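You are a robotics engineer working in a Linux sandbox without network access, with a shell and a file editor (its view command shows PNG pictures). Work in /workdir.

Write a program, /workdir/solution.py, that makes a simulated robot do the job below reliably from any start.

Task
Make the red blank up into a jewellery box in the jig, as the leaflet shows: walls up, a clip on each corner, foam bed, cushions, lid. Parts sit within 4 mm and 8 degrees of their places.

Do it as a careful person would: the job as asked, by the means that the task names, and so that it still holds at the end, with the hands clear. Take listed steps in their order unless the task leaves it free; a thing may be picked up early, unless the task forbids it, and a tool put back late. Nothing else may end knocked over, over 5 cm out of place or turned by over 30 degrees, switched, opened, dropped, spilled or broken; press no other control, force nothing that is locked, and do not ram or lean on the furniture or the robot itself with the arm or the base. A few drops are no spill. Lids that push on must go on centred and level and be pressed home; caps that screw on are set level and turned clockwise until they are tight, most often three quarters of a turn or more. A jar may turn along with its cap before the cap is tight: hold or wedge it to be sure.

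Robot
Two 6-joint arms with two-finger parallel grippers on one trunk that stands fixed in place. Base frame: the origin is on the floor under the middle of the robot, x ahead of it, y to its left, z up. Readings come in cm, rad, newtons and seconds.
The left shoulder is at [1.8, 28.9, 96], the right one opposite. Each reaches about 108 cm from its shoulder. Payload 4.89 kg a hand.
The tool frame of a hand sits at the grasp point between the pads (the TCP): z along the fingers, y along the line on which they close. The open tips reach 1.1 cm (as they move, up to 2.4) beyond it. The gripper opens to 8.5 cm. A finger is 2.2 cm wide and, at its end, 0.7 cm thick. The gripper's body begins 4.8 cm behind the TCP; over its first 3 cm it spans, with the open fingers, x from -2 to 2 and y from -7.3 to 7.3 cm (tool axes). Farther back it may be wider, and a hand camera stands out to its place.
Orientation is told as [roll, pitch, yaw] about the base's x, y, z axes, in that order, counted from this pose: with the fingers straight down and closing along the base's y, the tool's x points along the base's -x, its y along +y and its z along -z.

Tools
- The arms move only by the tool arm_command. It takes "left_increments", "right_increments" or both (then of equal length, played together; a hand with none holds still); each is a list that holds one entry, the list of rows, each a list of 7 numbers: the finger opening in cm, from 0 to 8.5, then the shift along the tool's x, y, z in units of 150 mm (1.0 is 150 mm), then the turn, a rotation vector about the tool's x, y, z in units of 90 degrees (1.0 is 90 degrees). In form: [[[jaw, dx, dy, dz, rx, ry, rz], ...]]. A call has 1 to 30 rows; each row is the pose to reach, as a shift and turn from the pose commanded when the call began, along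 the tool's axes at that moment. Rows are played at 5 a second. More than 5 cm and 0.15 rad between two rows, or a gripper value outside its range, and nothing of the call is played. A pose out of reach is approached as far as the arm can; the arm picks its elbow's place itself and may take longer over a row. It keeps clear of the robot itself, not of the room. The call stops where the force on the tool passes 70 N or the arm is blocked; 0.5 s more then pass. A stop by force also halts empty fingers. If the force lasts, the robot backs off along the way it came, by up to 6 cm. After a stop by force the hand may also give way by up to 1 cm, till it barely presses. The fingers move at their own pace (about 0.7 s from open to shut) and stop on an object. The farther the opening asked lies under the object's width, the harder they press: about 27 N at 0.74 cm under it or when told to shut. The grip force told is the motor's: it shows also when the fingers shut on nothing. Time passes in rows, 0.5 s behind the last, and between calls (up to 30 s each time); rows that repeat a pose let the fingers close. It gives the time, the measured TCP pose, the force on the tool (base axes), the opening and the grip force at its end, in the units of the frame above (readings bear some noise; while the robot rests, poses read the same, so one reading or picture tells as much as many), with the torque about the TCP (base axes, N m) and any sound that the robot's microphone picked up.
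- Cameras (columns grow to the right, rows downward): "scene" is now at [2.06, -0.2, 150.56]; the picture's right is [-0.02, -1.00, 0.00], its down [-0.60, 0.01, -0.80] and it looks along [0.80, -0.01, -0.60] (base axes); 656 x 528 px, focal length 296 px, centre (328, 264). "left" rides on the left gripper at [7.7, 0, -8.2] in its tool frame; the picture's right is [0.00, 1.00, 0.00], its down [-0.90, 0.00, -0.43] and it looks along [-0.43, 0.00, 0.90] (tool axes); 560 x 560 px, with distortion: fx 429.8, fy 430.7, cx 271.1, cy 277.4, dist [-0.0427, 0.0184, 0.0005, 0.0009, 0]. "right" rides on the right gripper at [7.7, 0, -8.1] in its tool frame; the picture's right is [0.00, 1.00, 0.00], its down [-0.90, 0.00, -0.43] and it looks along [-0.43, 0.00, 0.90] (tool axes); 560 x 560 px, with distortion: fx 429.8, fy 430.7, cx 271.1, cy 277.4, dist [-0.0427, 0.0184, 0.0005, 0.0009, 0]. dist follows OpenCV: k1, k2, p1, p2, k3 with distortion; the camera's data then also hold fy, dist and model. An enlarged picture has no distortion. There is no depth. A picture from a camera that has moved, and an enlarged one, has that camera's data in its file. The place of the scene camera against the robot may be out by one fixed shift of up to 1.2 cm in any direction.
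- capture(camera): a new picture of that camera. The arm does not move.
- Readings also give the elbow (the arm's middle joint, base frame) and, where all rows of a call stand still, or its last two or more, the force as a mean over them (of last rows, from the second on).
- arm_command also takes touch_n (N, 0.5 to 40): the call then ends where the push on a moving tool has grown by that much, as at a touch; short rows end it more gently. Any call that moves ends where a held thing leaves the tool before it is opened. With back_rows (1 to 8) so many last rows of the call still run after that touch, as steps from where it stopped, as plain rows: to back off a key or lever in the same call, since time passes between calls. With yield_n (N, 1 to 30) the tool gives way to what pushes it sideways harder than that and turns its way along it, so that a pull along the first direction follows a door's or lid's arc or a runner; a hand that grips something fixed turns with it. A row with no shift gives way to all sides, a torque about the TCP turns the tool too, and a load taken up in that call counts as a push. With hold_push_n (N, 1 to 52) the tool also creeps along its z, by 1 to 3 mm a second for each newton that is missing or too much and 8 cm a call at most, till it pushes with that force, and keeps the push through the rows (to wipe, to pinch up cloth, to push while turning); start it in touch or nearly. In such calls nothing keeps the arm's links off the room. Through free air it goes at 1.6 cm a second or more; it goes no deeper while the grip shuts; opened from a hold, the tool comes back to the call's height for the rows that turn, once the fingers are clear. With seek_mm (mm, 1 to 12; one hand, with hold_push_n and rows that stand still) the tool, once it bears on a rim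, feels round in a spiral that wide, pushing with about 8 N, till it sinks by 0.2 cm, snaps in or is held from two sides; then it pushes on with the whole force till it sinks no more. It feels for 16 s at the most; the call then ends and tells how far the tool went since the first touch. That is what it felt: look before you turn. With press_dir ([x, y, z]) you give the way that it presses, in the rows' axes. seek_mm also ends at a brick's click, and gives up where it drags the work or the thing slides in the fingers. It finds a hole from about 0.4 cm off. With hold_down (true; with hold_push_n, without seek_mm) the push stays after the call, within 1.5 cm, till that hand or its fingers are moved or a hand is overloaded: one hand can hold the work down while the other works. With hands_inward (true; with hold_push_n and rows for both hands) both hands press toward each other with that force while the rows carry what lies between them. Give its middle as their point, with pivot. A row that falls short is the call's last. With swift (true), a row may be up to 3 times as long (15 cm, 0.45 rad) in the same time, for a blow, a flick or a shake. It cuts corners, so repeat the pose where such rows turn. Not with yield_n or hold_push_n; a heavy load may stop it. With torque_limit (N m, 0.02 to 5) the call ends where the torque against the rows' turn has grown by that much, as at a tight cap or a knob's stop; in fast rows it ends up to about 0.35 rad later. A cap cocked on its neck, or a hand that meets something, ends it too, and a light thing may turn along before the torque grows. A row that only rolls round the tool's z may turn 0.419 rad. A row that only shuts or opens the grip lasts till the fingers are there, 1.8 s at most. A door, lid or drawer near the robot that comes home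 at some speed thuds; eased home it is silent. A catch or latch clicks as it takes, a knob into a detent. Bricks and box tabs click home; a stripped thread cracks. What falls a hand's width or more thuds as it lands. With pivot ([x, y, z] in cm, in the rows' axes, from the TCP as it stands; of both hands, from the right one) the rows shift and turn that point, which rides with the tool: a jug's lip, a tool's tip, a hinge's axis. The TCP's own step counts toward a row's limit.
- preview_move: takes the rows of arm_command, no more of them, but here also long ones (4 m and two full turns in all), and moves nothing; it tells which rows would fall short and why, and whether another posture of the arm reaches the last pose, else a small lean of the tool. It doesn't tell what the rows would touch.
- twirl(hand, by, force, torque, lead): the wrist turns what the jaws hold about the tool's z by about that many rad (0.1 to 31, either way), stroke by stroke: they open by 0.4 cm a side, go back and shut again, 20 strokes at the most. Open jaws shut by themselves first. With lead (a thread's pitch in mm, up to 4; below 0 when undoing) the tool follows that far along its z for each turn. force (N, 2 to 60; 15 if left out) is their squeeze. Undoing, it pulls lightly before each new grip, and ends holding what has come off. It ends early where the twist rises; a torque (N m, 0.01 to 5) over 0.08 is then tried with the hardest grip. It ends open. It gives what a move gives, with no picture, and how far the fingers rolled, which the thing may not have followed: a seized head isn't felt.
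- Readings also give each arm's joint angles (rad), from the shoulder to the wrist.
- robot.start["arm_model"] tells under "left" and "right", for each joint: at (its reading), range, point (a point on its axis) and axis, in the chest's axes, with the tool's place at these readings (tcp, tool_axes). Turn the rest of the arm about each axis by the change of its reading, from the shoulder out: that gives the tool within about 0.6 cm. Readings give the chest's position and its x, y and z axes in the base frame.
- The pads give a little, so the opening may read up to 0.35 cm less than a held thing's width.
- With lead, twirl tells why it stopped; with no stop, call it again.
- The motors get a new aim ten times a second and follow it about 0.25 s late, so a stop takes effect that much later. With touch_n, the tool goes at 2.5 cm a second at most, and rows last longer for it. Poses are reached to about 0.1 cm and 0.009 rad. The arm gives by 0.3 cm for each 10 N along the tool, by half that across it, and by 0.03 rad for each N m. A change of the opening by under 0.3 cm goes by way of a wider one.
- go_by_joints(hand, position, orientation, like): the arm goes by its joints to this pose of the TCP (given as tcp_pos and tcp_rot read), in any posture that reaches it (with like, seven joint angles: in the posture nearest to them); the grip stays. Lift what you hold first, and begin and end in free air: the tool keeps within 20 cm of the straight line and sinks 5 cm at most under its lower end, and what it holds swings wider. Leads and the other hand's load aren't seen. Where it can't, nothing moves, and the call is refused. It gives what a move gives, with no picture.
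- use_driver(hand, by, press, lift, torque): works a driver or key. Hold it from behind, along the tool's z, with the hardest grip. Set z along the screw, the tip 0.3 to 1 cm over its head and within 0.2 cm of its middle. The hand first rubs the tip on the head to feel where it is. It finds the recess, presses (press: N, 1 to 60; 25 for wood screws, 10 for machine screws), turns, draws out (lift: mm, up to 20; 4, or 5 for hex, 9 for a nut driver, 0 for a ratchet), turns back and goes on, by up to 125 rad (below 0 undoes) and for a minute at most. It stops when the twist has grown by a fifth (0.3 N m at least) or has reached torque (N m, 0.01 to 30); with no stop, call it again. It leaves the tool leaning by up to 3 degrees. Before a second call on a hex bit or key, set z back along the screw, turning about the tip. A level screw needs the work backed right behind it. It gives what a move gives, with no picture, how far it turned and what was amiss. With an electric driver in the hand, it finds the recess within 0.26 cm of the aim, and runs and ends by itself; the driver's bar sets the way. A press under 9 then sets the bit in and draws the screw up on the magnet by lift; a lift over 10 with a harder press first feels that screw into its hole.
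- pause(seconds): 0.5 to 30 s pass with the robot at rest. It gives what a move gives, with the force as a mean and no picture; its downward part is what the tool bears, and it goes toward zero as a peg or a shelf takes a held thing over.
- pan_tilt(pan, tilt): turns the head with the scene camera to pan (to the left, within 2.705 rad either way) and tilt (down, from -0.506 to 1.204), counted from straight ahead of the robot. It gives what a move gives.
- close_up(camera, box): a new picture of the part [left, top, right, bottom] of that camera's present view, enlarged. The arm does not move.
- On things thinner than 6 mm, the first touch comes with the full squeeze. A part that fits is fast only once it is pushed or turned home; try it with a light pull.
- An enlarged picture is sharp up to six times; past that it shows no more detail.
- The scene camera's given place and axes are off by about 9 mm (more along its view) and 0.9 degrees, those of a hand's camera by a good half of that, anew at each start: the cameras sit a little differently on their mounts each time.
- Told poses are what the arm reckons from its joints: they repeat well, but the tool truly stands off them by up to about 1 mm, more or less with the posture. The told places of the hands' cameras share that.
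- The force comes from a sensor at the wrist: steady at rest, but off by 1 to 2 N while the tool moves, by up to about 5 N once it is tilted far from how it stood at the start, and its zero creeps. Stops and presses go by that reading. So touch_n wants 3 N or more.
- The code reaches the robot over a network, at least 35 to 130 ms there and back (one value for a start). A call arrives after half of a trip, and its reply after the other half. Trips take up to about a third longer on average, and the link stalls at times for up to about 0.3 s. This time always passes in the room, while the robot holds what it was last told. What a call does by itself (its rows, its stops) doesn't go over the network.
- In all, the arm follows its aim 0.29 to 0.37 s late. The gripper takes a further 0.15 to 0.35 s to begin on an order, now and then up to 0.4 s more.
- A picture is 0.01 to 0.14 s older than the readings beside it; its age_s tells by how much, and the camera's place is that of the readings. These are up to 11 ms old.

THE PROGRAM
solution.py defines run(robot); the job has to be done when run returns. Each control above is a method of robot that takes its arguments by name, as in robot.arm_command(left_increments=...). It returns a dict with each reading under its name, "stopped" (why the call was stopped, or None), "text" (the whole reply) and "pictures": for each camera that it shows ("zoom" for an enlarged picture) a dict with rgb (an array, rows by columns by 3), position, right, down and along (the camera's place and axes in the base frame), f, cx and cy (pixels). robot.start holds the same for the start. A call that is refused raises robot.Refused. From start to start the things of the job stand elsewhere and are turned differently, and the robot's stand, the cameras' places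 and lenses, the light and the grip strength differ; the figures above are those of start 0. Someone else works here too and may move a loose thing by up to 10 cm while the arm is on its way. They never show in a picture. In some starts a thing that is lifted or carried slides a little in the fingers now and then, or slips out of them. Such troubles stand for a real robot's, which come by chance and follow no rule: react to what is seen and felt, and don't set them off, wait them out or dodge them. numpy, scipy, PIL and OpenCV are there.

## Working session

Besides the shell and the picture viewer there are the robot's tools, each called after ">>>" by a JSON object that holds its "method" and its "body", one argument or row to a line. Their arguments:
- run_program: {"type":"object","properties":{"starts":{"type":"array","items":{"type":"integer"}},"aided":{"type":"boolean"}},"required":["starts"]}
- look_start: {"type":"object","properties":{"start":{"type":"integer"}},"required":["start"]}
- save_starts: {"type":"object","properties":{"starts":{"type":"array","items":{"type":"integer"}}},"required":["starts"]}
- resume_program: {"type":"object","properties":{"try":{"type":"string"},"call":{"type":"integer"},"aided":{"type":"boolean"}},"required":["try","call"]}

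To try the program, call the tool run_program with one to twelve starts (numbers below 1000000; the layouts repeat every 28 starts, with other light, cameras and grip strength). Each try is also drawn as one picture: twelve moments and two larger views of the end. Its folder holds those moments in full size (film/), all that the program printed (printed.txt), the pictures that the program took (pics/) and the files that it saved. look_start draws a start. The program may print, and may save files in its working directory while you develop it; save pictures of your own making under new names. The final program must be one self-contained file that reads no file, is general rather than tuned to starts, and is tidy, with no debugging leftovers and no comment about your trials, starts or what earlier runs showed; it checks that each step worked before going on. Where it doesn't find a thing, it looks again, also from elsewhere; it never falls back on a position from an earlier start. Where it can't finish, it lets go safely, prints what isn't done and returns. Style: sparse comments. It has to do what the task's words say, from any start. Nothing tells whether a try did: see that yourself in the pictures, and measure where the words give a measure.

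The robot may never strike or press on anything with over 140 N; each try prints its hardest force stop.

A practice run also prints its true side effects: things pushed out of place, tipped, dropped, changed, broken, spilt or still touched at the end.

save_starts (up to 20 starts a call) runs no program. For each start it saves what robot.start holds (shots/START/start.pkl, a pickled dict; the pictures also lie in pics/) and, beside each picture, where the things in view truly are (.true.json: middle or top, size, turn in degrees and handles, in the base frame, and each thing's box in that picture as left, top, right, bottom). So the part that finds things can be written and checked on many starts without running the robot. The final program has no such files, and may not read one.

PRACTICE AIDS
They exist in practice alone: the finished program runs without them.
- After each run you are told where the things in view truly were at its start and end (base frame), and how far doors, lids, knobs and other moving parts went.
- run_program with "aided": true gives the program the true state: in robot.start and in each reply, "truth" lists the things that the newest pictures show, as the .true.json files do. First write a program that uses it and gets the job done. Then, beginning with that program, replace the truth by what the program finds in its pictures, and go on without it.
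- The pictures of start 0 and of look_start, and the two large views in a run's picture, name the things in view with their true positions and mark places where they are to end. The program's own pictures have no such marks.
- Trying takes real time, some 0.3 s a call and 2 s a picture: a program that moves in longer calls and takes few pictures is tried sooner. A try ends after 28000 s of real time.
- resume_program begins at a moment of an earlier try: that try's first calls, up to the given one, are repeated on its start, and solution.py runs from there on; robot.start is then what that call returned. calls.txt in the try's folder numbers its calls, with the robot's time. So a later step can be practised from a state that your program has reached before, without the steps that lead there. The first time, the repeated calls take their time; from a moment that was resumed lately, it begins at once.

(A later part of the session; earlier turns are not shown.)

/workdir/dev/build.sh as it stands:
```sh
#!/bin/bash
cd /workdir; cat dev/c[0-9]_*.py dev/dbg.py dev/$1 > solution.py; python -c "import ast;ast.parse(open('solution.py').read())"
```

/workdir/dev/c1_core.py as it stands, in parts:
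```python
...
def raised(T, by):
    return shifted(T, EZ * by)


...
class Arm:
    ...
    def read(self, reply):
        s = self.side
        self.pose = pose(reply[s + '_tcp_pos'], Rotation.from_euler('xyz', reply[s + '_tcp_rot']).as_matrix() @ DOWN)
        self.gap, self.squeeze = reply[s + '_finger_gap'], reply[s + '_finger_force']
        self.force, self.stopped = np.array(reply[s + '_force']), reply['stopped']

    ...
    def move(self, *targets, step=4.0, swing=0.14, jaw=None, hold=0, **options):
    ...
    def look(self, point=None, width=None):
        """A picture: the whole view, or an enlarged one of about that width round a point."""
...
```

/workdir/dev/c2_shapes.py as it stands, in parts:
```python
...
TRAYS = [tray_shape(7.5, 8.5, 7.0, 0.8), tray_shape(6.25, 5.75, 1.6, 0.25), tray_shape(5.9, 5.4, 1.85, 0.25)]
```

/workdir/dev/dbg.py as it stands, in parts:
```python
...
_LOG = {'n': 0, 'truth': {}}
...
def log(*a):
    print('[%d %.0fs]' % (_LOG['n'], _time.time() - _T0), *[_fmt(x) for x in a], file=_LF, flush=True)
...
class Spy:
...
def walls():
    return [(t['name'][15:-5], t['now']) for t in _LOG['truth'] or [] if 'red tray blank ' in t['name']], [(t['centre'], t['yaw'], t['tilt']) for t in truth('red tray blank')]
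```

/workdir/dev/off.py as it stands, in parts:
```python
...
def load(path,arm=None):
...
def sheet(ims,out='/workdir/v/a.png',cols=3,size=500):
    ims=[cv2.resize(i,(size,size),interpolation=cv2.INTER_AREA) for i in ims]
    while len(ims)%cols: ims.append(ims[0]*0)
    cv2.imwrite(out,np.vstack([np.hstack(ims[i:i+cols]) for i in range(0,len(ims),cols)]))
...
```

```bash
cd /workdir/dev; cat c6_grasp.py c7_bench.py dbg.py e_1.py off.py mont.py
```

```text
# ---------------------------------------------------------------- grasps

class Grasp:
    """A tool pose in a part's frame, with the width it holds and what it costs to rely on it."""

    def __init__(self, axes, tip, width, cost, play, fits=True):
        self.tool = pose(tip - axes[:, 2] * tip_reach(width), axes)
        self.width, self.opening, self.cost, self.fits = width, width + 2 * play, cost, fits


def grasps_across(shape, y, middle, width, depths, sides, least, spacing):
    """Tool axes, tip place and pad area of the grips that close along y on two faces of a shape."""
    skin = shape.skin(spacing)
    skin = skin[shape.depth(skin) > -0.01] - middle
    across = skin @ y
    faces = [skin[abs(across - s * width / 2) < 0.06] for s in (1, -1)]
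    beside = skin[(abs(across) > width / 2 + 0.08) & (abs(across) < width / 2 + 1.5)]
    for angle in np.radians(np.arange(0, 360, 15)):
        z = turn(y * angle) @ np.roll(y, 1)
        x = np.cross(y, z)
        flat = np.column_stack([x, z])
        patches, others = [(face @ flat).astype(np.float32) for face in faces], beside @ flat
        for side, depth in itertools.product(sides, depths):
            tip = min(p[:, 1].min() for p in patches) + depth
            held = [p[(abs(p[:, 0] - side) < 1.1) & (p[:, 1] < tip) & (p[:, 1] > tip - 3.5)] for p in patches]
            if min(map(len, held)) < 3 or np.any((abs(others[:, 0] - side) < 1.25) & (others[:, 1] < tip + 0.15)):
                continue
            area = cv2.intersectConvexConvex(*map(cv2.convexHull, held))[0]
            if area > least:
                for s in (1, -1):
                    yield np.column_stack([s * x, s * y, z]), middle + side * x + tip * z, area


def clip_grasps():
    found, depths, sides = [], (0.6, 0.95, 1.3, 1.7), np.arange(-1.6, 1.7, 0.27)
    for y, middle, width, cost in [(EY, -0.84 * EY, 0.72, 0), (EX, -0.84 * EX, 0.72, 0), (EZ, 0 * EZ, 1.6, 0.6),
                                   (EX, 0 * EX, 2.4, 0.4), (EY, 0 * EY, 2.4, 0.4)]:
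        for axes, tip, area in grasps_across(CLIP.shape, y, middle, width, depths, sides, 0.3, 0.08):
            found.append(Grasp(axes, tip, width, cost + 1 / area, 0.4, fits=width < 1 and area > 0.8))
    return found


def cushion_grasps():
    found, solid = [], Shape([rounded((1.8, 3.15, 1.35), 0.2)])
    for y, width, cost in [(EX, 3.6, 0), (EZ, 2.7, 0), (EY, 6.3, 0.5)]:
        for axes, tip, area in grasps_across(solid, y, 0 * y, width, (0.9, 1.4, 2.0, 2.6), np.arange(-2.1, 2.2, 0.7), 0.9, 0.15):
            off = np.linalg.norm(tip - axes[:, 2] * (tip @ axes[:, 2]))
            found.append(Grasp(axes, tip, width, cost + 1.5 / area + 0.3 * off, 0.45))
    return found


def handle_grasps(y, top, width, depth, play):
    """Grips from above on a bar that runs through a part's middle."""
    found = []
    for lean, s in itertools.product(np.radians(np.arange(-35, 36, 5)), (1, -1)):
        z = turn(y * lean) @ -EZ
        tip = EZ * (top - depth + 1.1 * abs(sin(lean)))
        found.append(Grasp(np.column_stack([s * np.cross(y, z), s * y, z]), tip, width, abs(lean), play))
    return found


def cramped(clearance):
    return 10 - 30 * clearance if clearance < 0 else float(np.interp(clearance, Ground.MARGINS, (6, 2.5, 0.9, 0.3, 0.1, 0)))


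def strain(arm, tool, grasp, ground):
    """What speaks against the hand opening and closing at a pose; infinite where it can't."""
    back = shifted(tool, -6 * tool[:3, 2])
    postures = [arm.posture(T) for T in (tool, raised(tool, 7), back)]
    if not all(postures):
        return np.inf
    wide = hand_points(grasp.opening)
    points = [apply(tool, wide), apply(tool, hand_points(grasp.width)), apply(between(tool, back, 0.5), wide[::3]), apply(back, wide[::3])]
    return (cramped(ground.clearance(np.vstack(points))) + 2 / min(p[0] for p in postures) ** 2
            + 4 * max(max(abs(p[1]) for p in postures) - 2.7, 0))


def plan(arm, T, grasps, targets, ground):
    """The cheapest grasp to take a part from pose T to one of the targets, given as (cost, pose, is its final place)."""
    tools = np.array([g.tool for g in grasps])

    def leaning(P):
        tilt = np.arccos(np.clip(-tools[:, :3, 2] @ P[2, :3], -1, 1))
        return np.where(tilt < 1.1, (tilt / 0.7) ** 2, np.inf)

    unfit = np.array([0 if g.fits else np.inf for g in grasps])
    picking = leaning(T) + [g.cost for g in grasps]
    placing = np.array([cost + leaning(P) + (unfit if final else 0) for cost, P, final in targets])
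    best = (np.inf, None, None)
    for i in np.argsort(picking + placing.min(0)):
        if picking[i] + placing[:, i].min() >= best[0]:
            break
        so_far = picking[i] + strain(arm, T @ tools[i], grasps[i], ground)
        for k in np.argsort(placing[:, i]):
            if so_far + placing[k, i] + 0.2 >= best[0]:
                break
            cost = so_far + placing[k, i] + strain(arm, targets[k][1] @ tools[i], grasps[i], ground)
            if cost < best[0]:
                best = cost, grasps[i], targets[k]
    return best


# ---------------------------------------------------------------- looking and handling

class Part:
    def __init__(self, kind, T):
        self.kind, self.pose, self.fitted = kind, T, False


class Bench:
    """The two arms and what they know of the bench."""

    def __init__(self, robot):
        self.left, self.right = Arm(robot, 'left'), Arm(robot, 'right')
        self.J, self.fixed, self.parts = None, [], []
        self.front = self.end = -np.inf

    def at(self, x, y, z=0.0):
        return apply(self.J, (x, y, z))

    def ground(self, without=None):
        return Ground(self.J, self.fixed + [(p.kind.shape, p.pose) for p in self.parts if p is not without])

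    def on_table(self, points):
        q = apply(inv(self.J), points)
        return (q[..., 0] > self.front - 0.5) & (q[..., 0] < 27) & (q[..., 1] > self.end - 0.5) & (q[..., 1] < 62)

    def travel(self, arm, target, ground, load=np.zeros((0, 3)), jaw=None, hold=2):
        """Goes to a pose, no higher over the things on the way than it has to."""
        route = [arm.aim] + arm.spins(arm.aim, target)
        points = np.vstack([hand_points(arm.jaw)[::4], hand_points(arm.jaw if jaw is None else jaw)[::4], load])
        steps = [between(A, B, k) for A, B in zip(route, route[1:]) for k in (0, 0.33, 0.67)] + [target]
        lifts = [(T[2, 3], ground.sunk(apply(T, points), -1).max() + 0.6) for T in steps]
        height = max((z + lift for z, lift in lifts if lift > 0), default=0)
        high = [raised(T, max(height - T[2, 3], 0)) for T in route]
        if high[0][2, 3] > route[0][2, 3]:
            high.insert(0, high[0])
        if high[-1][2, 3] > target[2, 3]:
            high += [high[-1], target]
        return arm.move(*high, step=4.7, swing=0.145, jaw=jaw, hold=hold)

    def sight(self, arm, point, distance, ground, lean, spin):
        """The reachable and clear pose nearest to the wanted one that looks at a point."""
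        for extra, more in itertools.product((0, 4, 9), (0, 0.1, 0.2, 0.3, 0.45, 0.6)):
            T = arm.sighting(point, distance + extra, lean + more, spin)
            posture = arm.posture(T)
            if posture and posture[0] > 2 and (not ground or ground.sunk(apply(T, hand_points(8.5)[::4]), -1).max() < -0.7):
                return T

    def viewpoints(self, arm, point, kind, ground, count):
        """Poses that show a part well and from different sides."""
        options = []
        marks = point + block((-0.4, 0.4), (-0.4, 0.4), (0.2,)) * kind.radius
        for lean, spin in itertools.product((0.05, 0.3, 0.55), np.linspace(-2.7, 2.7, 9)):
            T = self.sight(arm, point, 20 + 0.9 * kind.radius, ground, lean, spin)
            if T is not None:
                way = unit((T @ arm.mount)[:3, 3] - point)
                blocked = (ground.sunk(marks[:, None] + np.arange(1, 10, 0.15)[:, None] * way) > 0).any(1).mean()
                options.append((way[2] - blocked, way, spin, T))
        chosen = []
        while options and len(chosen) < count:
            worth = [w + 2 * min([0.6] + [np.linalg.norm(way - other[1]) for other in chosen]) for w, way, _, _ in options]
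            chosen.append(options.pop(int(np.argmax(worth))))
        chosen.sort(key=lambda option: option[2])
        now = arm.posture(arm.aim)
        return [option[3] for option in (chosen[::-1] if now and now[1] > 0 else chosen)]

    def shoot(self, arm, poses, ground, point=None, width=None):
        views = []
        for T in poses:
            if T is not None:
                self.travel(arm, T, ground, jaw=8.5) if ground else arm.go(T, jaw=8.5, hold=2)
                views.append(arm.look(point, width))
        return views

    def views_of(self, arm, kind, point, part=None, count=3):
        poses = self.viewpoints(arm, point, kind, self.ground(part), count)
        ground = self.ground()
        return self.shoot(arm, poses, ground, point, 2.4 * kind.radius + 3.5)

    def inspect(self, arm, kind, point, part=None):
        """The pose of a part of that kind near a point, or None."""
        views = self.views_of(arm, kind, point, part)
        found = kind.locate(views, point, self.on_table)
        log('inspect', kind.name, point - self.J[:3, 3], [(f[0], f[1], round(np.degrees(tilt_of(f[2])))) for f in found[:2]], found and err(kind, found[0][2]))
        save('inspect', views, kind=kind.name, point=point, J=self.J, balance=arm.balance, edges=(self.front, self.end))
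        if found and kind.accepts(*found[0][:2]):
            return found[0][2]

    def calibration_views(self, arm, point, distance, ground, width):
        plan_ = [(0.3, -1.6, 0), (0.15, 0, 0), (0.55, 0, 3), (0.3, 1.6, 0), (0.45, 2.8, 0)]
        poses = [self.sight(arm, point, distance + extra, ground, lean, spin) for lean, spin, extra in plan_]
        return self.shoot(arm, poses, ground, point, width)

    def find_jig(self):
        """Finds the jig, and with it corrects the right camera's mount and colours."""
        arm = self.right
        for x, y in [(80, -10), (80, -32), (78, 10), (62, -12), (92, -15)]:
            views = self.shoot(arm, [self.sight(arm, np.array([x, y, 75.0]), 50, None, 0.45, -2.8)], None)
            match, J = jig_in(views[0], 75.0) if views else (0, None)
            if match < 0.55:
                continue
            views = self.calibration_views(arm, J[:3, 3], 27, None, 24)
            for hunt in (2.5, 1.0):
                J, agree = fit(views, JIG, J, [0.4, 0.3, 0.3, 0.2, 0.15, 0.1, 0.1], (3, 3, 3, 0.001, 0.001, 0.2), hunt=hunt, mount=True)
            log('jig', match, agree, J[:3, 3], yaw_of(J))
            if agree > 0.6:
                self.J = level(J[:3, 3], yaw_of(J))
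                arm.balance = grey_balance(views, J)
                behind = Shape([block((29, 45), (-70, 70), (TABLE, 24))])
                self.fixed = [(FIXTURE, self.J), (behind, self.J)]
                return
            arm.mount = arm.told_mount
        raise Trouble('the jig was not found')

    def overlook(self, arm, places, distance=34):
        """Wide views from straight above places in the jig's frame."""
        ground = self.ground()
        return self.shoot(arm, [self.sight(arm, self.at(x, y), distance, ground, 0.45, 2.8) for x, y in places], ground)

    def gather(self, arm, views, kind, count, z=0.0):
        """Up to that many parts of a kind that the views hint at, besides the known ones."""
        found = []
        for worth, point in sightings(views, kind, self.J[2, 3] + z, self.on_table)[:count + 5]:
            known = [p.pose[:3, 3] for p in self.parts if p.kind is kind]
            if len(found) == count or any(np.linalg.norm((point - q)[:2]) < 0.8 * kind.radius for q in known):
                continue
            T = self.inspect(arm, kind, point)
            if T is not None and all(np.linalg.norm(T[:3, 3] - q) > 0.5 * kind.radius for q in known):
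                found.append(Part(kind, T))
                self.parts.append(found[-1])
        return found

    def survey(self):
        views = self.overlook(self.right, [(-4, 17), (-5, 4), (13, 10), (15, -5), (13, -18), (15, -31), (6, -42), (-5, -32), (-5, -15)])
        self.front, self.end = table_edges(views, self.J)
        self.fixed += trays_in(views, self.J)
        save('survey', views, J=self.J, balance=self.right.balance)
        for kind, count in [(BED, 1), (CUSHION, 2), (CLIP, 4)]:
            self.gather(self.right, views, kind, count)
        self.gather(self.right, views, BLANK, 1, RAILS)

import pickle as _pk, time as _time, types as _types
_T0 = _time.time()
_LF = open('log.txt', 'w')
_LOG = {'n': 0, 'truth': {}}
def _fmt(x):
    if isinstance(x, (tuple, list)): return [_fmt(y) for y in x]
    if isinstance(x, (np.ndarray, float, np.floating)): return np.round(np.asarray(x, float), 3).tolist()
    return x
def log(*a):
    print('[%d %.0fs]' % (_LOG['n'], _time.time() - _T0), *[_fmt(x) for x in a], file=_LF, flush=True)
def dump_view(v):
    return dict(png=cv2.imencode('.png', v.rgb)[1], f=v.f, centre=v.centre, hand=v.hand, gap=v.gap, side=v.arm.side, mount=v.arm.mount, told=v.arm.told_mount)
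def save(name, views=(), **kw):
    _pk.dump(dict(views=[dump_view(v) for v in views], truth=_LOG['truth'], **kw), open('%04d_%s.pkl' % (_LOG['n'], name), 'wb'))
class Spy:
    def __init__(s, robot):
        s.r = robot; s.start = robot.start; s.Refused = robot.Refused; _LOG['truth'] = robot.start.get('truth'); s.last = robot.start; s.verbose = False
    def __getattr__(s, name):
        fn = getattr(s.r, name)
        def call(**kw):
            r = fn(**kw); _LOG['n'] += 1
            if 'time_s' in r: s.last = r
            if r.get('pictures'): _LOG['truth'] = r.get('truth')
            extra = [l for l in r['text'].split('\n') if not l.startswith(('left', 'right', 'time', 'chest', 'head')) and 'times; it has' not in l]
            if name == 'arm_command':
                h = 'left' if 'left_increments' in kw else 'right'
                if s.verbose or extra or r['stopped']:
                    log('  ', h, r[h + '_tcp_pos'], r[h + '_tcp_rot'], 'F', r[h + '_force'], 'gap', r[h + '_finger_gap'], r[h + '_finger_force'], r['stopped'], extra)
            elif extra: log('  ', name, extra)
            return r
        return call
def truth(name):
    t = _LOG['truth'] or []
    if isinstance(t, dict): t = t['things']
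    return [x for x in t if x['name'] == name]
NAMES = {'clip': 'corner clip', 'cushion': 'ring cushion', 'foam bed': 'foam bed', 'lid': 'ribboned lid', 'blank': 'red tray blank'}
def err(kind, T):
    ts = truth(NAMES[kind.name])
    if not ts: return 'no truth'
    t = min(ts, key=lambda t: np.linalg.norm(t['centre'] - T[:3, 3]))
    return 'ERR', np.round(T[:3, 3] - t['centre'], 2), t['tilt'], t['yaw']
def walls():
    return [(t['name'][15:-5], t['now']) for t in _LOG['truth'] or [] if 'red tray blank ' in t['name']], [(t['centre'], t['yaw'], t['tilt']) for t in truth('red tray blank')]
def run(robot):
    robot = Spy(robot)
    b = Bench(robot); L, R = b.left, b.right
    L.go(L.leaning([50, 48, 105], 0.2))
    b.find_jig(); b.survey()
    blank = [p for p in b.parts if p.kind is BLANK][0]
    ground = b.ground(blank); J = b.J
    def pinch(B, dy, t):
        z, y = np.array([cos(t), 0, -sin(t)]), np.array([sin(t), 0, cos(t)]) * -np.sign(dy)
        return B @ pose((-5, dy, 0) - z * (0.6 + tip_reach(0.2)), np.column_stack([np.cross(y, z), y, z]))
    B = level(blank.pose[:3, 3], yaw_of(blank.pose)); H = J @ level((0, 0, RAILS + 0.1))
    g = Grasp(np.eye(3), EZ, 0.2, 0, 1.1)
    opts = []
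    for dy in (-5.0, 5.0):
        for t1 in np.radians([25, 32, 40]):
            for t2 in np.radians([25, 32, 40, 48]):
                opts.append((strain(R, pinch(B, dy, t1), g, ground) + strain(R, pinch(H, dy, t2), g, ground) + t1 + t2, dy, t1, t2))
    opts.sort(); log(opts[:3]); _, dy, t1, t2 = opts[0]
    robot.verbose = True
    G = pinch(B, dy, t1); pre = shifted(G, -EX * 3.5)
    b.travel(R, pre, b.ground(), jaw=2.4); R.move(G, step=1, hold=2); R.grip(0)
    R.move(pinch(B, dy, t2 + 0.28), swing=0.1, hold=1)
    R.move(raised(pinch(B, dy, t2 + 0.2), 1.2), raised(pinch(B, dy, t2), 1.2), step=1, hold=2)
    save('held', [R.look()], J=J); log(walls())
    P = pinch(H, dy, t2)
    b.travel(R, raised(P, 1.2), ground, load=apply(inv(G) @ B, BLANK.skin[::9])[:0])
    save('held', [R.look()], J=J); log(walls())
    R.move(raised(P, 0.05), step=0.5, hold=2); R.grip(1.6)
    R.move(shifted(P, -P[:3, 2] * 3), step=1, hold=1)
    blank.pose = H
    K = Kind('blank', blank_shape((t2, 0, 0, 0), unseen=(0,)), red, 1.0, LYING)
    robot.verbose = False
    vs = b.views_of(R, BLANK, H[:3, 3], blank); log(walls()); save('laid', vs, J=J, balance=R.balance)
    T, a = fit(vs, K.shape, H, [0.6, 0.4, 0.3, 0.2, 0.1], (1, 1, 0.3, 0.05, 0.05, 0.1), hunt=1.5); log(a, (inv(J) @ T)[:3, 3], turn_of(T))
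    robot.verbose = True
    def tip(p, lean=0.12):
        T = R.leaning(p, lean, 1.57); return shifted(T, -T[:3, 2] * tip_reach(0) + EZ * 0.7 * sin(lean))
    top = T[:3, 3] + EZ * 0.1
    b.travel(R, tip(top + EZ * 1.5), b.ground(), jaw=0)
    R.move(tip(top), step=0.5, hold=3)
    R.move(tip(top - EZ * 0.3), step=0.2, hold=3)
    c = J[:3, 3] + EZ * (top[2] - J[2, 3])
    R.move(tip(c - EZ * 0.3), step=0.15, hold=3)
    for d in (0.6, 0.9, 1.2, 1.5, 1.8, 2.1, 2.4):
        R.move(tip(c - EZ * d), step=0.2, hold=3)
        if R.force[2] > 30: break
    R.move(tip(c + EZ * 3), step=2)
    robot.verbose = False
    blank.kind = Kind('blank', blank_shape((1.55,) * 4), red, 1.0, LYING); blank.pose = J @ level((0, 0, 0.1))
    vs = b.views_of(R, BLANK, H[:3, 3], blank, 4); log(walls()); save('box', vs, J=J, balance=R.balance)
import pickle,types,glob,sys,os,time,json
for _f in sorted(glob.glob('/workdir/dev/c[0-9]_*.py')): exec(compile(open(_f).read(),_f,'exec'))
np.set_printoptions(precision=3,suppress=True,linewidth=160)
def log(*a): print(*a)
def save(*a,**k): pass
_st=pickle.load(open('/workdir/shots/0/start.pkl','rb'))
def mkarm(side='right'): return Arm(types.SimpleNamespace(start=_st),side)
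def load(path,arm=None):
    d=pickle.load(open(path,'rb')); vs=[]
    for v in d['views']:
        if arm is None or arm.side!=v['side']:
            arm=mkarm(v['side']); arm.mount=v['mount']; arm.told_mount=v['told']
        arm.gap=v['gap']
        vs.append(View(dict(rgb=cv2.imdecode(v['png'],1),f=v['f'],cx=v['centre'][0],cy=v['centre'][1]),v['hand'],arm))
    d['views']=vs
    return d
def draw(view,items,screens=(),im=None,r=1):
    im=view.rgb[...,::-1].copy() if im is None else im
    for k,(shape,T) in enumerate(items):
        _,uv,_=seen_edges(view,shape,T,screens)
        for p in uv: cv2.circle(im,tuple((p*16).round().astype(int)),int(r*16),[(0,255,0),(255,0,255),(255,255,0),(0,0,255)][k%4],-1,cv2.LINE_AA,4)
    return im
def sheet(ims,out='/workdir/v/a.png',cols=3,size=500):
    ims=[cv2.resize(i,(size,size),interpolation=cv2.INTER_AREA) for i in ims]
    while len(ims)%cols: ims.append(ims[0]*0)
    cv2.imwrite(out,np.vstack([np.hstack(ims[i:i+cols]) for i in range(0,len(ims),cols)]))
def things(d,name):
    t=d['truth'] or []
    if isinstance(t,dict): t=t['things']
    return [x for x in t if x['name']==name]
def sharp(views,shape,Ts,screens=(),blur=1.0):
    s=[]
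    for v,T in zip(views,Ts):
        _,uv,n=seen_edges(v,shape,T,screens)
        g=contrast(v,uv,n,0,blur)[:,0]; s.append(np.sqrt(g))
    return np.concatenate(s).mean()
def tune(views,make,p,Ts,steps=(0.08,0.04,0.02,0.01),reach=(0.08,0.05),slack=(1,1,1,.3,.3,.3),blur=1.0):
    p=dict(p)
    for st in steps:
        sh=make(**p); Ts=[fit([v],sh,T,reach,slack)[0] for v,T in zip(views,Ts)]
        best=sharp(views,sh,Ts,blur=blur)
        for k in p:
            for sg in (1,-1):
                while True:
                    q=dict(p); q[k]=round(p[k]+sg*st,3)
                    try: s=sharp(views,make(**q),Ts,blur=blur)
                    except Exception: break
                    if s>best: best,p=s,q
                    else: break
        print(st,best,p)
    return p,Ts
def wb(run):
    d=load(glob.glob(run+'/*_cal.pkl')[0]); cs=[]
    for v in d['views']:
        uv=v.project(apply(d['jig'],block(np.linspace(-3,3,9),np.linspace(-4,4,9),(0,))))
        cs.append(np.median(sample(v.rgb,uv),axis=0))
    c=np.mean([c/c.mean() for c in cs],axis=0)
    return (1/c).astype(np.float32)
import sys,cv2,numpy as np,glob,os
def mont(files,out,cols=3,size=None,flip=True):
    ims=[]
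    for f in files:
        im=cv2.imread(f)
        if flip and im.shape[0]==560: im=im[::-1,::-1].copy()
        s=size or 560
        im=cv2.resize(im,(s,int(s*im.shape[0]/im.shape[1])),interpolation=cv2.INTER_AREA)
        c=np.zeros((s,s,3),np.uint8); c[:min(s,im.shape[0])]=im[:s]
        cv2.putText(c,os.path.basename(f)[:-4],(4,14),0,0.5,(0,255,0),1)
        ims.append(c)
    while len(ims)%cols: ims.append(ims[0]*0)
    cv2.imwrite(out,np.vstack([np.hstack(ims[i:i+cols]) for i in range(0,len(ims),cols)]))
if __name__=='__main__':
    mont(sys.argv[4:],sys.argv[1],int(sys.argv[2]),int(sys.argv[3]))
```

```bash
cd /workdir; ls runs/011_start1 runs/011_start1/film | head -60; cat > dev/t17.py <<'E'
from off import *
ims=[]
for s in (1,8,13):
    for f in sorted(glob.glob(f'/workdir/runs/011_start{s}/*_held.pkl')):
        ims.append(load(f)['views'][0].rgb[...,::-1])
    ims.append(load(glob.glob(f'/workdir/runs/011_start{s}/*_laid.pkl')[0])['views'][1].rgb[...,::-1])
sheet(ims,cols=3,size=480)
E
cd dev; python t17.py
```

```text
runs/011_start1:
0031_survey.pkl
0037_inspect.pkl
0043_inspect.pkl
0049_inspect.pkl
0055_inspect.pkl
0061_inspect.pkl
0067_inspect.pkl
0073_inspect.pkl
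0079_inspect.pkl
0086_held.pkl
0088_held.pkl
0097_laid.pkl
0113_box.pkl
calls.txt
film
film.png
log.txt
pics
printed.txt
solution.py

runs/011_start1/film:
00_0s.png
01_16s.png
02_37s.png
03_53s.png
04_75s.png
05_89s.png
06_116s.png
07_135s.png
08_163s.png
09_181s.png
10_216s.png
11_239s.png
```

View /workdir/v/a.png

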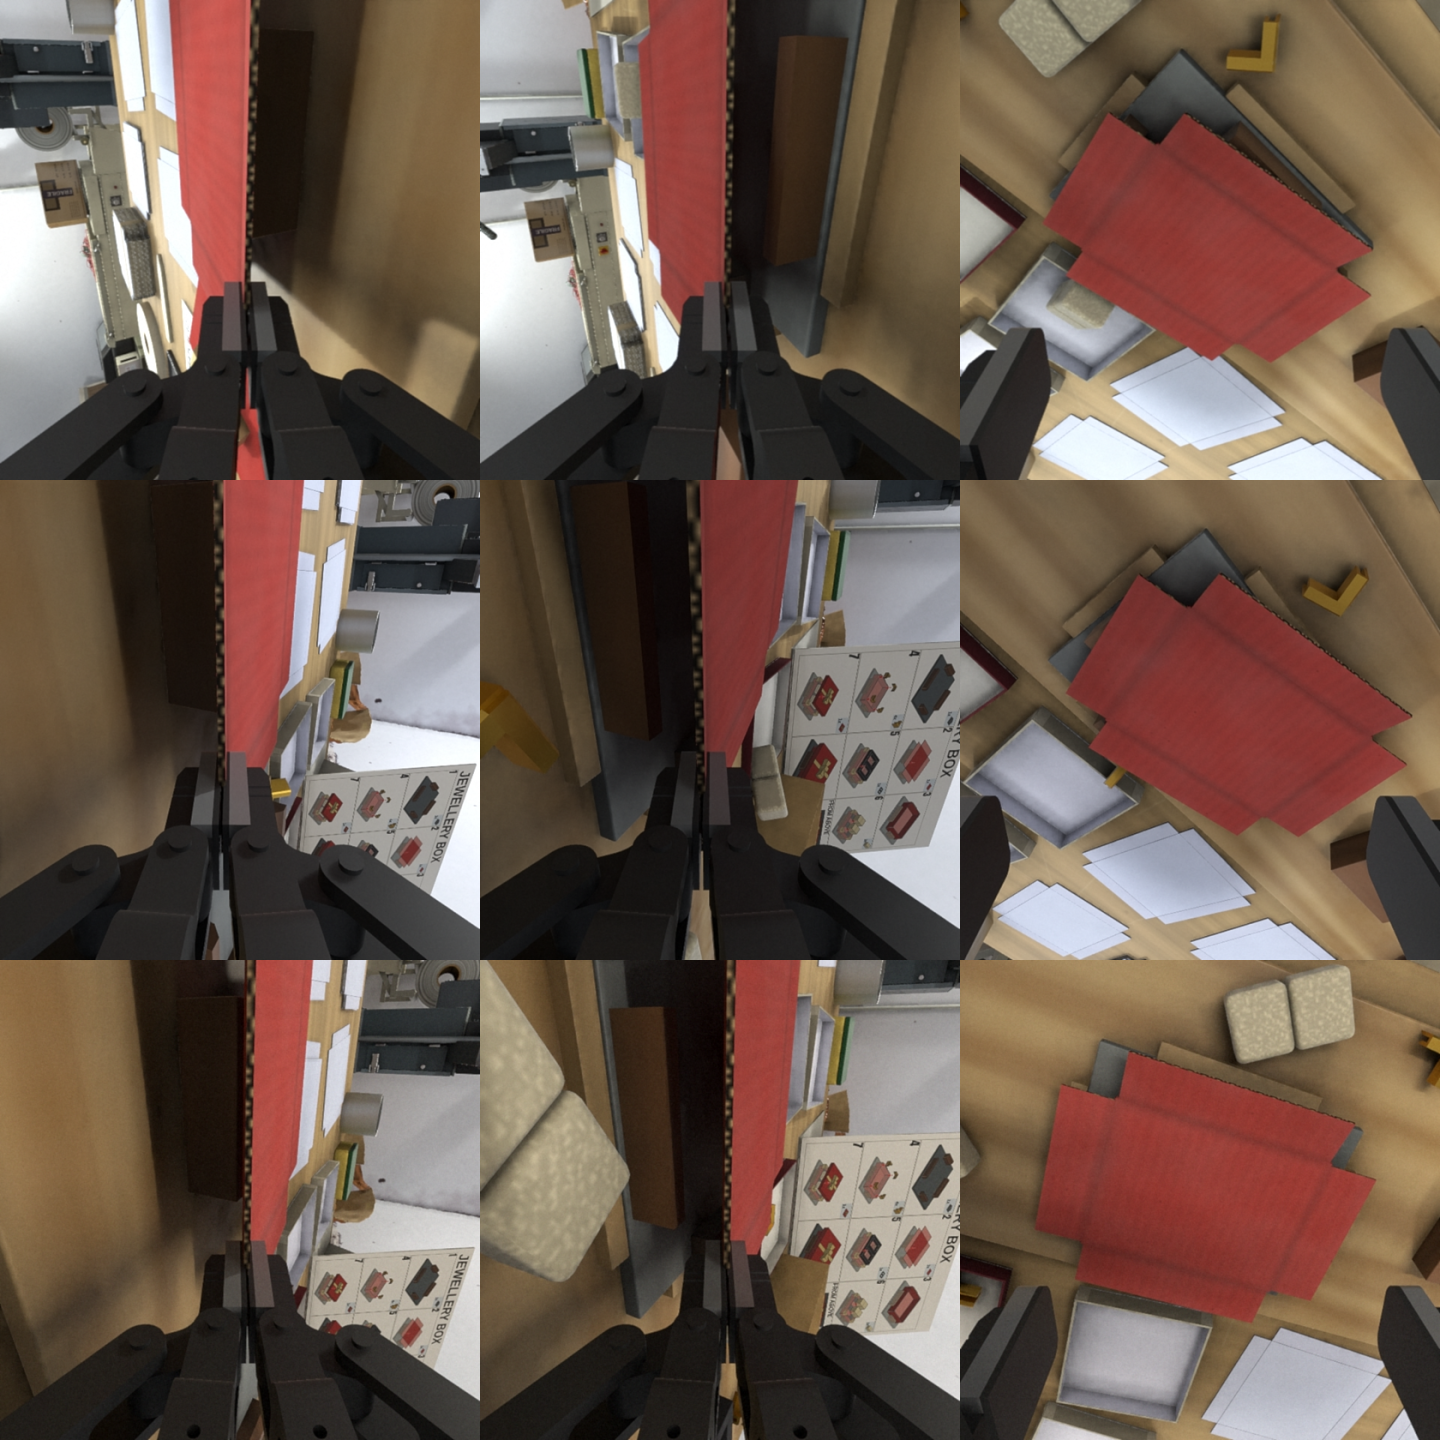

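View /workdir/start0/pics/000_scene.png

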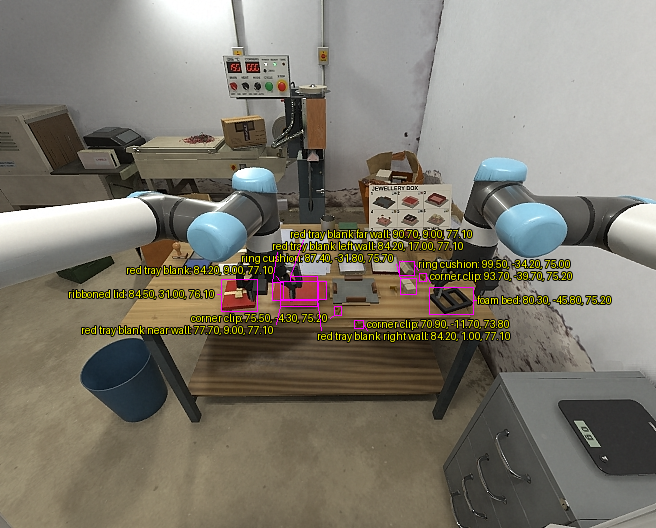

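```bash
cd /workdir; for r in 008_start1 009_start1; do echo == $r; ls runs/$r | head -20; cat runs/$r/printed.txt | cut -c1-260 | tail -40; done; cat dev/e_blank.py
```

```text
== 008_start1
0003_over.pkl
0015_cal.pkl
0027_survey.pkl
calls.txt
film
film.png
log.txt
pics
printed.txt
solution.py
== 009_start1
0011_cal.pkl
0035_blank.pkl
0055_box.pkl
calls.txt
film
film.png
log.txt
pics
printed.txt
solution.py
def walls():
    return [(t['name'][15:], t['now']) for t in _LOG['truth'] if 'red tray blank ' in t['name']], truth('red tray blank')
def run(robot):
    robot = Spy(robot); robot.verbose = True
    L, R = Arm(robot, 'left'), Arm(robot, 'right')
    b = np.array(truth('red tray blank')[0]['centre']); J = b + [2, -20.5, -2]
    L.go(L.leaning([55, 42, 105], 0.2))
    vs = []
    for lean, spin, d in [(0.15, 0, 27), (0.3, 1.6, 27), (0.45, 2.8, 27), (0.55, 0, 30), (0.3, -1.6, 27)]:
        R.go(R.sighting(J, d, lean, spin), hold=2); vs.append(R.look(J, 24))
    JS = jig_shape()
    T, a = fit(vs, JS, level(J), [0.3,0.3,0.2,0.15,0.1,0.1], slack=(2,2,2,0.005,0.005,0.1), hunt=1.5, mount=True)
    log(T, a, inv(R.told_mount) @ R.mount); save('cal', vs, jig=T)
    t = radians(25)
    def pinch(c, dy):
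        z = np.array([cos(t), 0, -sin(t)]); y = np.array([sin(t), 0, cos(t)])
        return pose(c + [-5, dy, 0] - z * 3.03, np.column_stack([np.cross(y, z), y, z]))
    G = pinch(b, -5.1); log(R.posture(G))
    pre = shifted(G, -EX * 4)
    R.go(raised(pre, 12), jaw=3.2); R.move(pre); R.move(G, step=1, hold=2, touch_n=6)
    def shot(p):
        sc = robot.start['pictures']['scene']; q = p - sc['position']
        u = sc['cx'] + sc['f'] * (q @ sc['right']) / (q @ sc['along']); v = sc['cy'] + sc['f'] * (q @ sc['down']) / (q @ sc['along'])
        robot.close_up(camera='scene', box=[int(u - 55), int(v - 44), int(u + 55), int(v + 44)]); log(walls())
    L.go(L.sighting(b + [0, -5, 2], 40, 0.5, -1.4), hold=1)
    L.look(b, 30); log(walls())
    R.grip(0); L.look(b, 30); log(walls())
    R.move(raised(G, 2), step=1); L.look(b, 30); log(walls())
    R.move(raised(G, 7), step=1); L.look(b, 30); log(walls())
    P = pinch(J + [0, 0, 2.02], -5.1)
    R.move(raised(P, 7), step=2); L.look(J, 30); log(walls())
    R.move(raised(P, 2), step=1); L.look(J, 30); log(walls())
    R.move(P, step=0.5, hold=2); L.look(J, 30); log(walls())
    R.grip(3.0); L.look(J, 30); log(walls())
    R.move(shifted(P, -EX * 3.5), step=1); R.move(shifted(P, [-3.5, 0, 12]))
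    L.go(L.leaning([55, 42, 105], 0.2))
    R.go(R.sighting(J + [0, 0, 2], 30, 0.15, 0), hold=2); v = R.look(J + [0, 0, 2], 24); log(walls()); save('blank', [v], jig=T)
    H = pose(J + [0, 0, 5.5], DOWN); log(R.posture(H))
    R.go(raised(H, 4), H, jaw=6.0)
    z0 = 77.2 + tip_reach(6.0)
    for k in range(8):
        R.move(pose([*J[:2], z0 - 0.3 * k], DOWN), step=0.5, hold=3)
    R.move(raised(H, 6))
    vs = []
    for lean, spin, d in [(0.15, 0, 25), (0.3, 1.6, 25), (0.45, 2.8, 25), (0.55, 0, 28), (0.3, -1.6, 25)]:
        R.go(R.sighting(J + [0,0,2], d, lean, spin), hold=2, jaw=8.5); vs.append(R.look(J + [0,0,2], 20))
    log(walls()); save('box', vs, jig=T)
```

```bash
cd /workdir; cut -c1-330 runs/009_start1/log.txt | tail -62; sed -n 1,400p runs/011_start13/calls.txt | tail -22 | cut -c1-200
```

```text
[1 1s]    left [54.94, 42.03, 105.0] [-0.004, -0.197, 0.274] F [0.7, -1.3, -0.6] gap 8.51 0.0 None []
[2 2s]    right [79.78, -21.86, 90.5] [-0.003, -0.15, 0.086] F [-0.6, 0.9, -0.1] gap 8.51 0.1 None []
[4 5s]    right [81.38, -17.83, 90.63] [0.302, 0.007, -1.513] F [0.4, 0.8, -0.1] gap 8.51 0.2 None []
[6 8s]    right [82.57, -20.65, 91.41] [0.158, 0.422, -2.677] F [1.0, 1.7, -0.1] gap 8.51 0.1 None []
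[8 11s]    right [71.83, -22.56, 88.42] [-0.002, -0.552, 0.084] F [2.0, 1.1, 0.1] gap 8.51 0.0 None []
[10 15s]    right [81.76, -25.97, 90.56] [-0.3, 0.009, 1.688] F [0.1, 1.5, -0.2] gap 8.51 0.0 None []
[11 16s] [[1.0, 0.001, -0.001, 86.1], [-0.001, 1.0, -0.004, -21.445], [0.001, 0.004, 1.0, 75.078], [0.0, 0.0, 0.0, 1.0]] 0.879 [[1.0, 0.002, 0.008, -0.331], [-0.002, 1.0, -0.01, 0.072], [-0.008, 0.01, 1.0, -0.527], [0.0, 0.0, 0.0, 1.0]]
[11 16s] [24.981, 1.754, [50.366, -7.921, 79.698]]
[12 19s]    right [72.45, -6.08, 90.4] [1.136, 0.0, -1.569] F [4.1, 0.4, -1.0] gap 3.19 0.1 None []
[13 21s]    right [72.5, -6.06, 78.36] [1.136, -0.002, -1.569] F [3.7, 0.4, -0.4] gap 3.19 0.1 None []
[14 22s]    right [76.52, -6.1, 78.35] [1.136, -0.002, -1.569] F [4.0, 0.2, -0.7] gap 3.19 0.1 None []
[15 23s]    left [66.73, -8.88, 102.83] [-0.49, -0.086, 1.016] F [0.7, -0.3, -1.1] gap 8.51 0.1 None []
[16 25s] [[['near wall', -0.0], ['right wall', -0.0], ['far wall', -0.0], ['left wall', -0.0]], [{'name': 'red tray blank', 'centre': [84.2, -1.0, 77.1], 'size': [13.0, 10.0, 0.2], 'yaw': -90.0, 'tilt': 0, 'foot_top_z': [77.0, 77.2]}]]
[17 27s]    right [76.51, -6.07, 78.42] [1.14, -0.002, -1.569] F [5.1, 1.1, 0.8] gap 0.21 17.2 None []
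[18 28s] [[['near wall', 24.0], ['right wall', -0.0], ['left wall', -0.0], ['far wall', -0.0]], [{'name': 'red tray blank', 'centre': [84.4, -0.9, 77.1], 'size': [13.0, 10.0, 0.2], 'yaw': -89.0, 'tilt': 0, 'foot_top_z': [77.0, 77.3]}]]
[19 29s]    right [76.49, -6.07, 80.4] [1.136, -0.002, -1.569] F [4.2, 0.6, -1.3] gap 0.21 16.4 None []
[20 30s] [[['near wall', 10.5], ['right wall', -0.0], ['left wall', -0.0], ['far wall', -0.0]], [{'name': 'red tray blank', 'centre': [84.2, -0.9, 77.9], 'size': [13.0, 10.0, 0.2], 'yaw': -89.0, 'tilt': 14, 'foot_top_z': [76.5, 79.2]}]]
[21 32s]    right [76.46, -6.08, 85.36] [1.136, -0.002, -1.569] F [3.3, 1.3, -1.7] gap 0.21 16.9 None []
[22 34s] [[['near wall', 8.6], ['right wall', -0.0], ['left wall', -0.0], ['far wall', -0.0]], [{'name': 'red tray blank', 'centre': [84.2, -0.9, 82.6], 'size': [13.0, 10.0, 0.2], 'yaw': -89.0, 'tilt': 16, 'foot_top_z': [81.1, 84.1]}]]
[23 36s]    right [78.45, -26.58, 85.37] [1.136, -0.002, -1.569] F [4.2, 1.5, -0.7] gap 0.21 17.1 None []
[24 37s] [[['near wall', 8.6], ['right wall', -0.0], ['left wall', -0.0], ['far wall', -0.0]], [{'name': 'red tray blank', 'centre': [86.2, -21.4, 82.6], 'size': [13.0, 10.0, 0.2], 'yaw': -89.0, 'tilt': 16, 'foot_top_z': [81.1, 84.1]}]]
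[25 39s]    right [78.46, -26.57, 80.36] [1.138, -0.002, -1.569] F [4.1, 0.7, 0.0] gap 0.21 16.0 None []
[26 41s] [[['near wall', 15.0], ['right wall', -0.0], ['left wall', -0.0], ['far wall', 0.0]], [{'name': 'red tray blank', 'centre': [86.3, -21.4, 78.2], 'size': [13.0, 10.0, 0.2], 'yaw': -89.0, 'tilt': 10, 'foot_top_z': [77.2, 79.1]}]]
[27 43s]    right [78.51, -26.56, 78.42] [1.142, -0.002, -1.569] F [4.7, 1.3, 1.1] gap 0.21 16.6 None []
[28 45s] [[['near wall', 24.1], ['right wall', 1.8], ['left wall', -0.0], ['far wall', 0.1]], [{'name': 'red tray blank', 'centre': [86.4, -21.4, 77.1], 'size': [13.0, 10.0, 0.2], 'yaw': -89.0, 'tilt': 0, 'foot_top_z': [76.9, 77.2]}]]
[29 47s]    right [78.5, -26.58, 79.0] [1.124, -0.005, -1.569] F [4.4, 0.5, 13.5] gap 2.72 0.1 None []
[30 49s] [[['near wall', 8.7], ['right wall', 1.3], ['left wall', -0.0], ['far wall', 0.1]], [{'name': 'red tray blank', 'centre': [86.5, -21.4, 77.1], 'size': [13.0, 10.0, 0.2], 'yaw': -89.0, 'tilt': 0, 'foot_top_z': [77.0, 77.2]}]]
[31 50s]    right [74.89, -26.64, 77.94] [1.143, 0.007, -1.574] F [2.0, 0.0, 5.9] gap 2.89 0.0 None []
[32 52s]    right [74.82, -26.65, 89.75] [1.146, 0.009, -1.576] F [4.1, 1.0, -1.4] gap 3.0 0.1 None []
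[33 53s]    left [54.94, 42.0, 105.03] [-0.002, -0.199, 0.279] F [0.9, -0.4, -0.5] gap 8.51 0.0 None []
[34 56s]    right [78.49, -21.93, 94.7] [-0.005, -0.148, 0.089] F [0.4, 0.8, -0.1] gap 3.0 0.1 None []
[35 57s] [[['near wall', 8.7], ['right wall', 1.3], ['left wall', -0.0], ['far wall', 0.1]], [{'name': 'red tray blank', 'centre': [86.5, -21.4, 77.1], 'size': [13.0, 10.0, 0.2], 'yaw': -89.0, 'tilt': 0, 'foot_top_z': [77.0, 77.2]}]]
[35 57s] [9.451, 0.088, [76.24, -22.375, 104.8]]
[36 58s]    right [86.17, -21.55, 80.57] [-0.002, 0.004, 0.004] F [-0.4, 0.3, 1.5] gap 6.0 0.1 None []
[37 60s]    right [86.19, -21.55, 79.14] [-0.002, 0.002, 0.004] F [-0.6, 1.0, 1.0] gap 6.0 0.0 None []
[38 61s]    right [86.2, -21.52, 79.07] [0.002, 0.0, 0.003] F [-0.4, 0.6, 5.3] gap 6.04 0.6 None []
[39 62s]    right [86.24, -21.49, 78.98] [0.0, -0.005, 0.004] F [0.2, 0.7, 10.2] gap 6.12 2.3 None []
[40 65s]    right [86.26, -21.46, 78.93] [-0.002, -0.005, 0.004] F [-0.8, 0.5, 14.0] gap 6.19 3.9 None []
[41 67s]    right [86.3, -21.51, 78.7] [-0.002, -0.014, 0.003] F [-1.8, 2.3, 28.3] gap 6.55 10.7 None []
[42 68s]    right [86.3, -21.55, 78.25] [-0.002, -0.01, -0.002] F [-1.4, 1.5, 38.4] gap 6.92 18.7 None []
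[43 71s]    right [86.32, -21.49, 77.18] [0.004, -0.002, -0.006] F [0.7, -1.9, 35.9] gap 8.8 13.5 None []
[44 72s]    right [86.3, -21.5, 77.16] [0.004, -0.005, -0.005] F [-0.8, -0.5, 39.6] gap 8.8 13.4 None []
[45 73s]    right [86.16, -21.56, 80.62] [0.002, 0.028, -0.004] F [1.0, 0.6, -1.7] gap 6.0 0.1 stopped in row 3 (right hand): the held thing left the tool; the commanded pose is now the measured one ['stopped in row 3 (right hand): the held thing left the tool; the commanded pose is now the measured one']
[46 74s]    right [81.1, -21.52, 90.65] [0.003, -0.15, 0.086] F [0.3, 1.5, 0.0] gap 8.47 0.1 None []
[48 77s]    right [82.04, -18.94, 90.74] [0.304, 0.013, -1.512] F [1.5, 1.6, 0.6] gap 8.47 0.0 None []
[50 80s]    right [82.42, -21.1, 91.06] [0.164, 0.426, -2.677] F [1.8, 2.2, 0.5] gap 8.47 0.1 None []
[52 84s]    right [73.87, -22.2, 89.32] [0.002, -0.551, 0.091] F [1.9, 1.9, 0.5] gap 8.47 0.0 None []
[54 87s]    right [81.93, -24.63, 90.53] [-0.304, 0.009, 1.686] F [1.3, 0.9, 0.3] gap 8.47 0.1 None []
[55 88s] [[['near wall', 20.9], ['right wall', 22.1], ['far wall', 1.3], ['left wall', 22.6]], [{'name': 'red tray blank', 'centre': [86.6, -21.5, 76.9], 'size': [13.0, 10.0, 0.2], 'yaw': -90.0, 'tilt': 2, 'foot_top_z': [76.6, 77.2]}]]
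93 184.0 s arm_command
94 184.0 s close_up
95 188.5 s arm_command
96 188.5 s close_up
97 196.5 s arm_command
98 197.3 s arm_command
99 199.3 s arm_command
100 201.0 s arm_command
101 202.8 s arm_command
102 204.5 s arm_command
103 206.1 s arm_command
104 208.6 s arm_command
105 211.0 s arm_command
106 212.0 s arm_command
107 215.5 s arm_command
108 215.5 s close_up
109 221.0 s arm_command
110 221.0 s close_up
111 225.5 s arm_command
112 225.6 s close_up
113 228.0 s arm_command
114 228.1 s close_up
```

View /workdir/runs/009_start1/film.png

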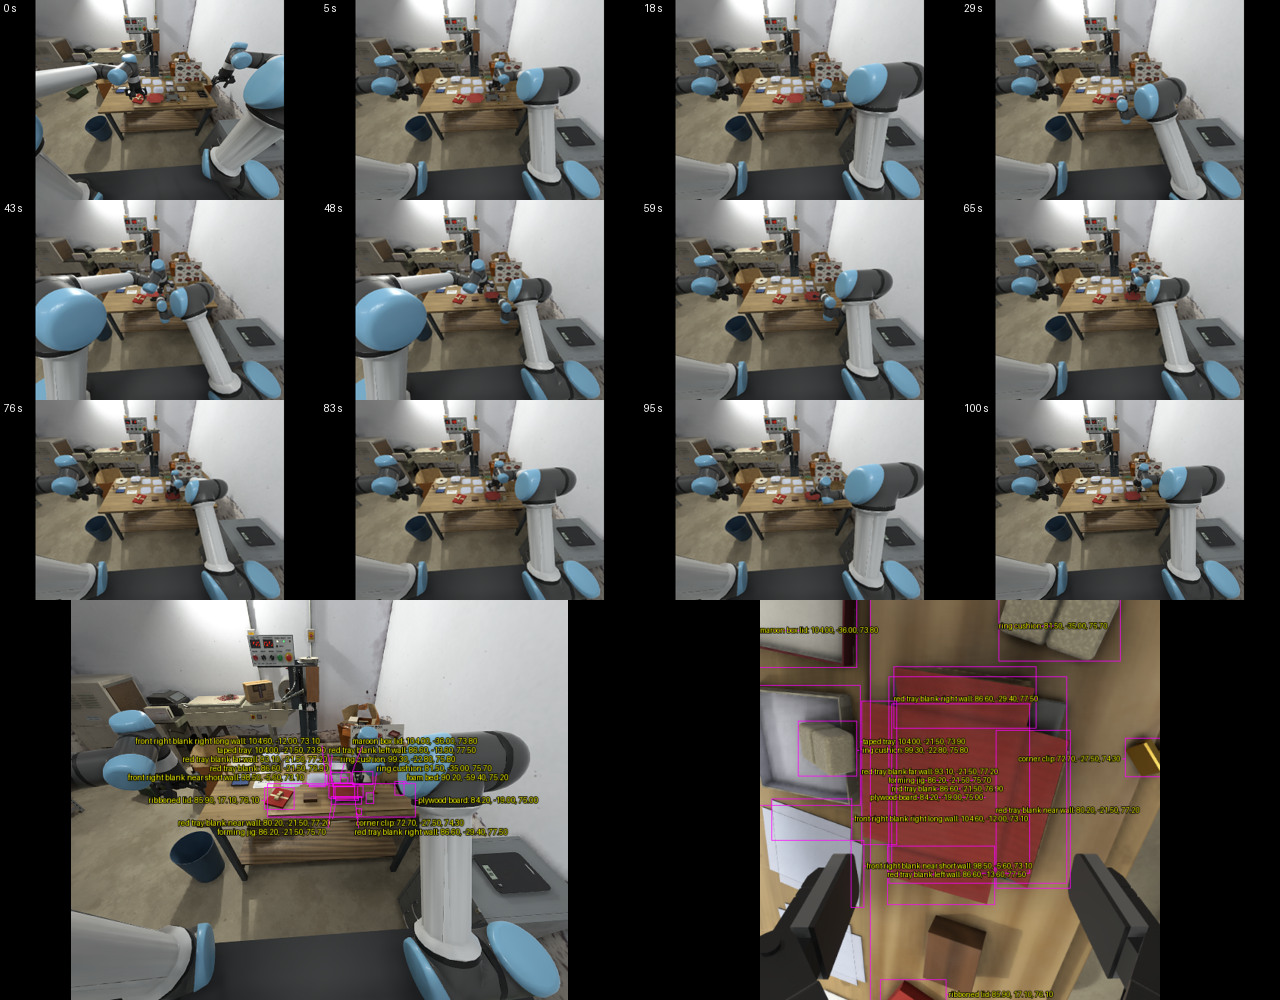

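```bash
cd /workdir/dev; cat >> dbg.py <<'E'
def checkpoint(b, name='state'):
    arms = {a.side: dict(mount=a.mount, balance=a.balance, aim=a.aim, jaw=a.jaw) for a in (b.left, b.right)}
    trays = [(TRAYS.index(s), T) for s, T in b.fixed if s in TRAYS]
    parts = [(p.kind.name, p.pose, p.fitted) for p in b.parts]
    _pk.dump(dict(arms=arms, J=b.J, trays=trays, parts=parts, edges=(b.front, b.end), start={k: v for k, v in b.right.robot.start.items()}, last={k: v for k, v in b.right.robot.last.items() if k != 'pictures'}),
             open('%04d_%s.ckp' % (_LOG['n'], name), 'wb'))
E
cat > e_2.py <<'E'
def run(robot):
    now = robot.start
    robot = Spy(robot); robot.start = _pk.load(open('/workdir/shots/13/start.pkl', 'rb'))
    R = Arm(robot, 'right'); R.read(now); R.jaw = 0
    d = _pk.load(open('/workdir/runs/011_start13/0096_laid.pkl', 'rb')); R.mount = d['views'][0]['mount']; J = d['J']
    log(R.pose, J)
    R.aim = raised(R.pose, -0.1)
    robot.verbose = True
    T0 = R.aim
    for k in range(1, 22):
        R.move(raised(T0, -0.2 * k), step=0.2, hold=3)
        log(robot.last['right_wrist_torque'])
        R.look(); log(walls())
        if R.force[2] > 60: break
    R.move(raised(T0, 4), step=2)
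    R.look(); log(walls())
E
./build.sh e_2.py; ls ../runs/011_start13
```

```text
0031_survey.pkl
0037_inspect.pkl
0043_inspect.pkl
0049_inspect.pkl
0055_inspect.pkl
0061_inspect.pkl
0067_inspect.pkl
0073_inspect.pkl
0079_inspect.pkl
0085_held.pkl
0087_held.pkl
0096_laid.pkl
0114_box.pkl
calls.txt
film
film.png
log.txt
pics
printed.txt
solution.py
```

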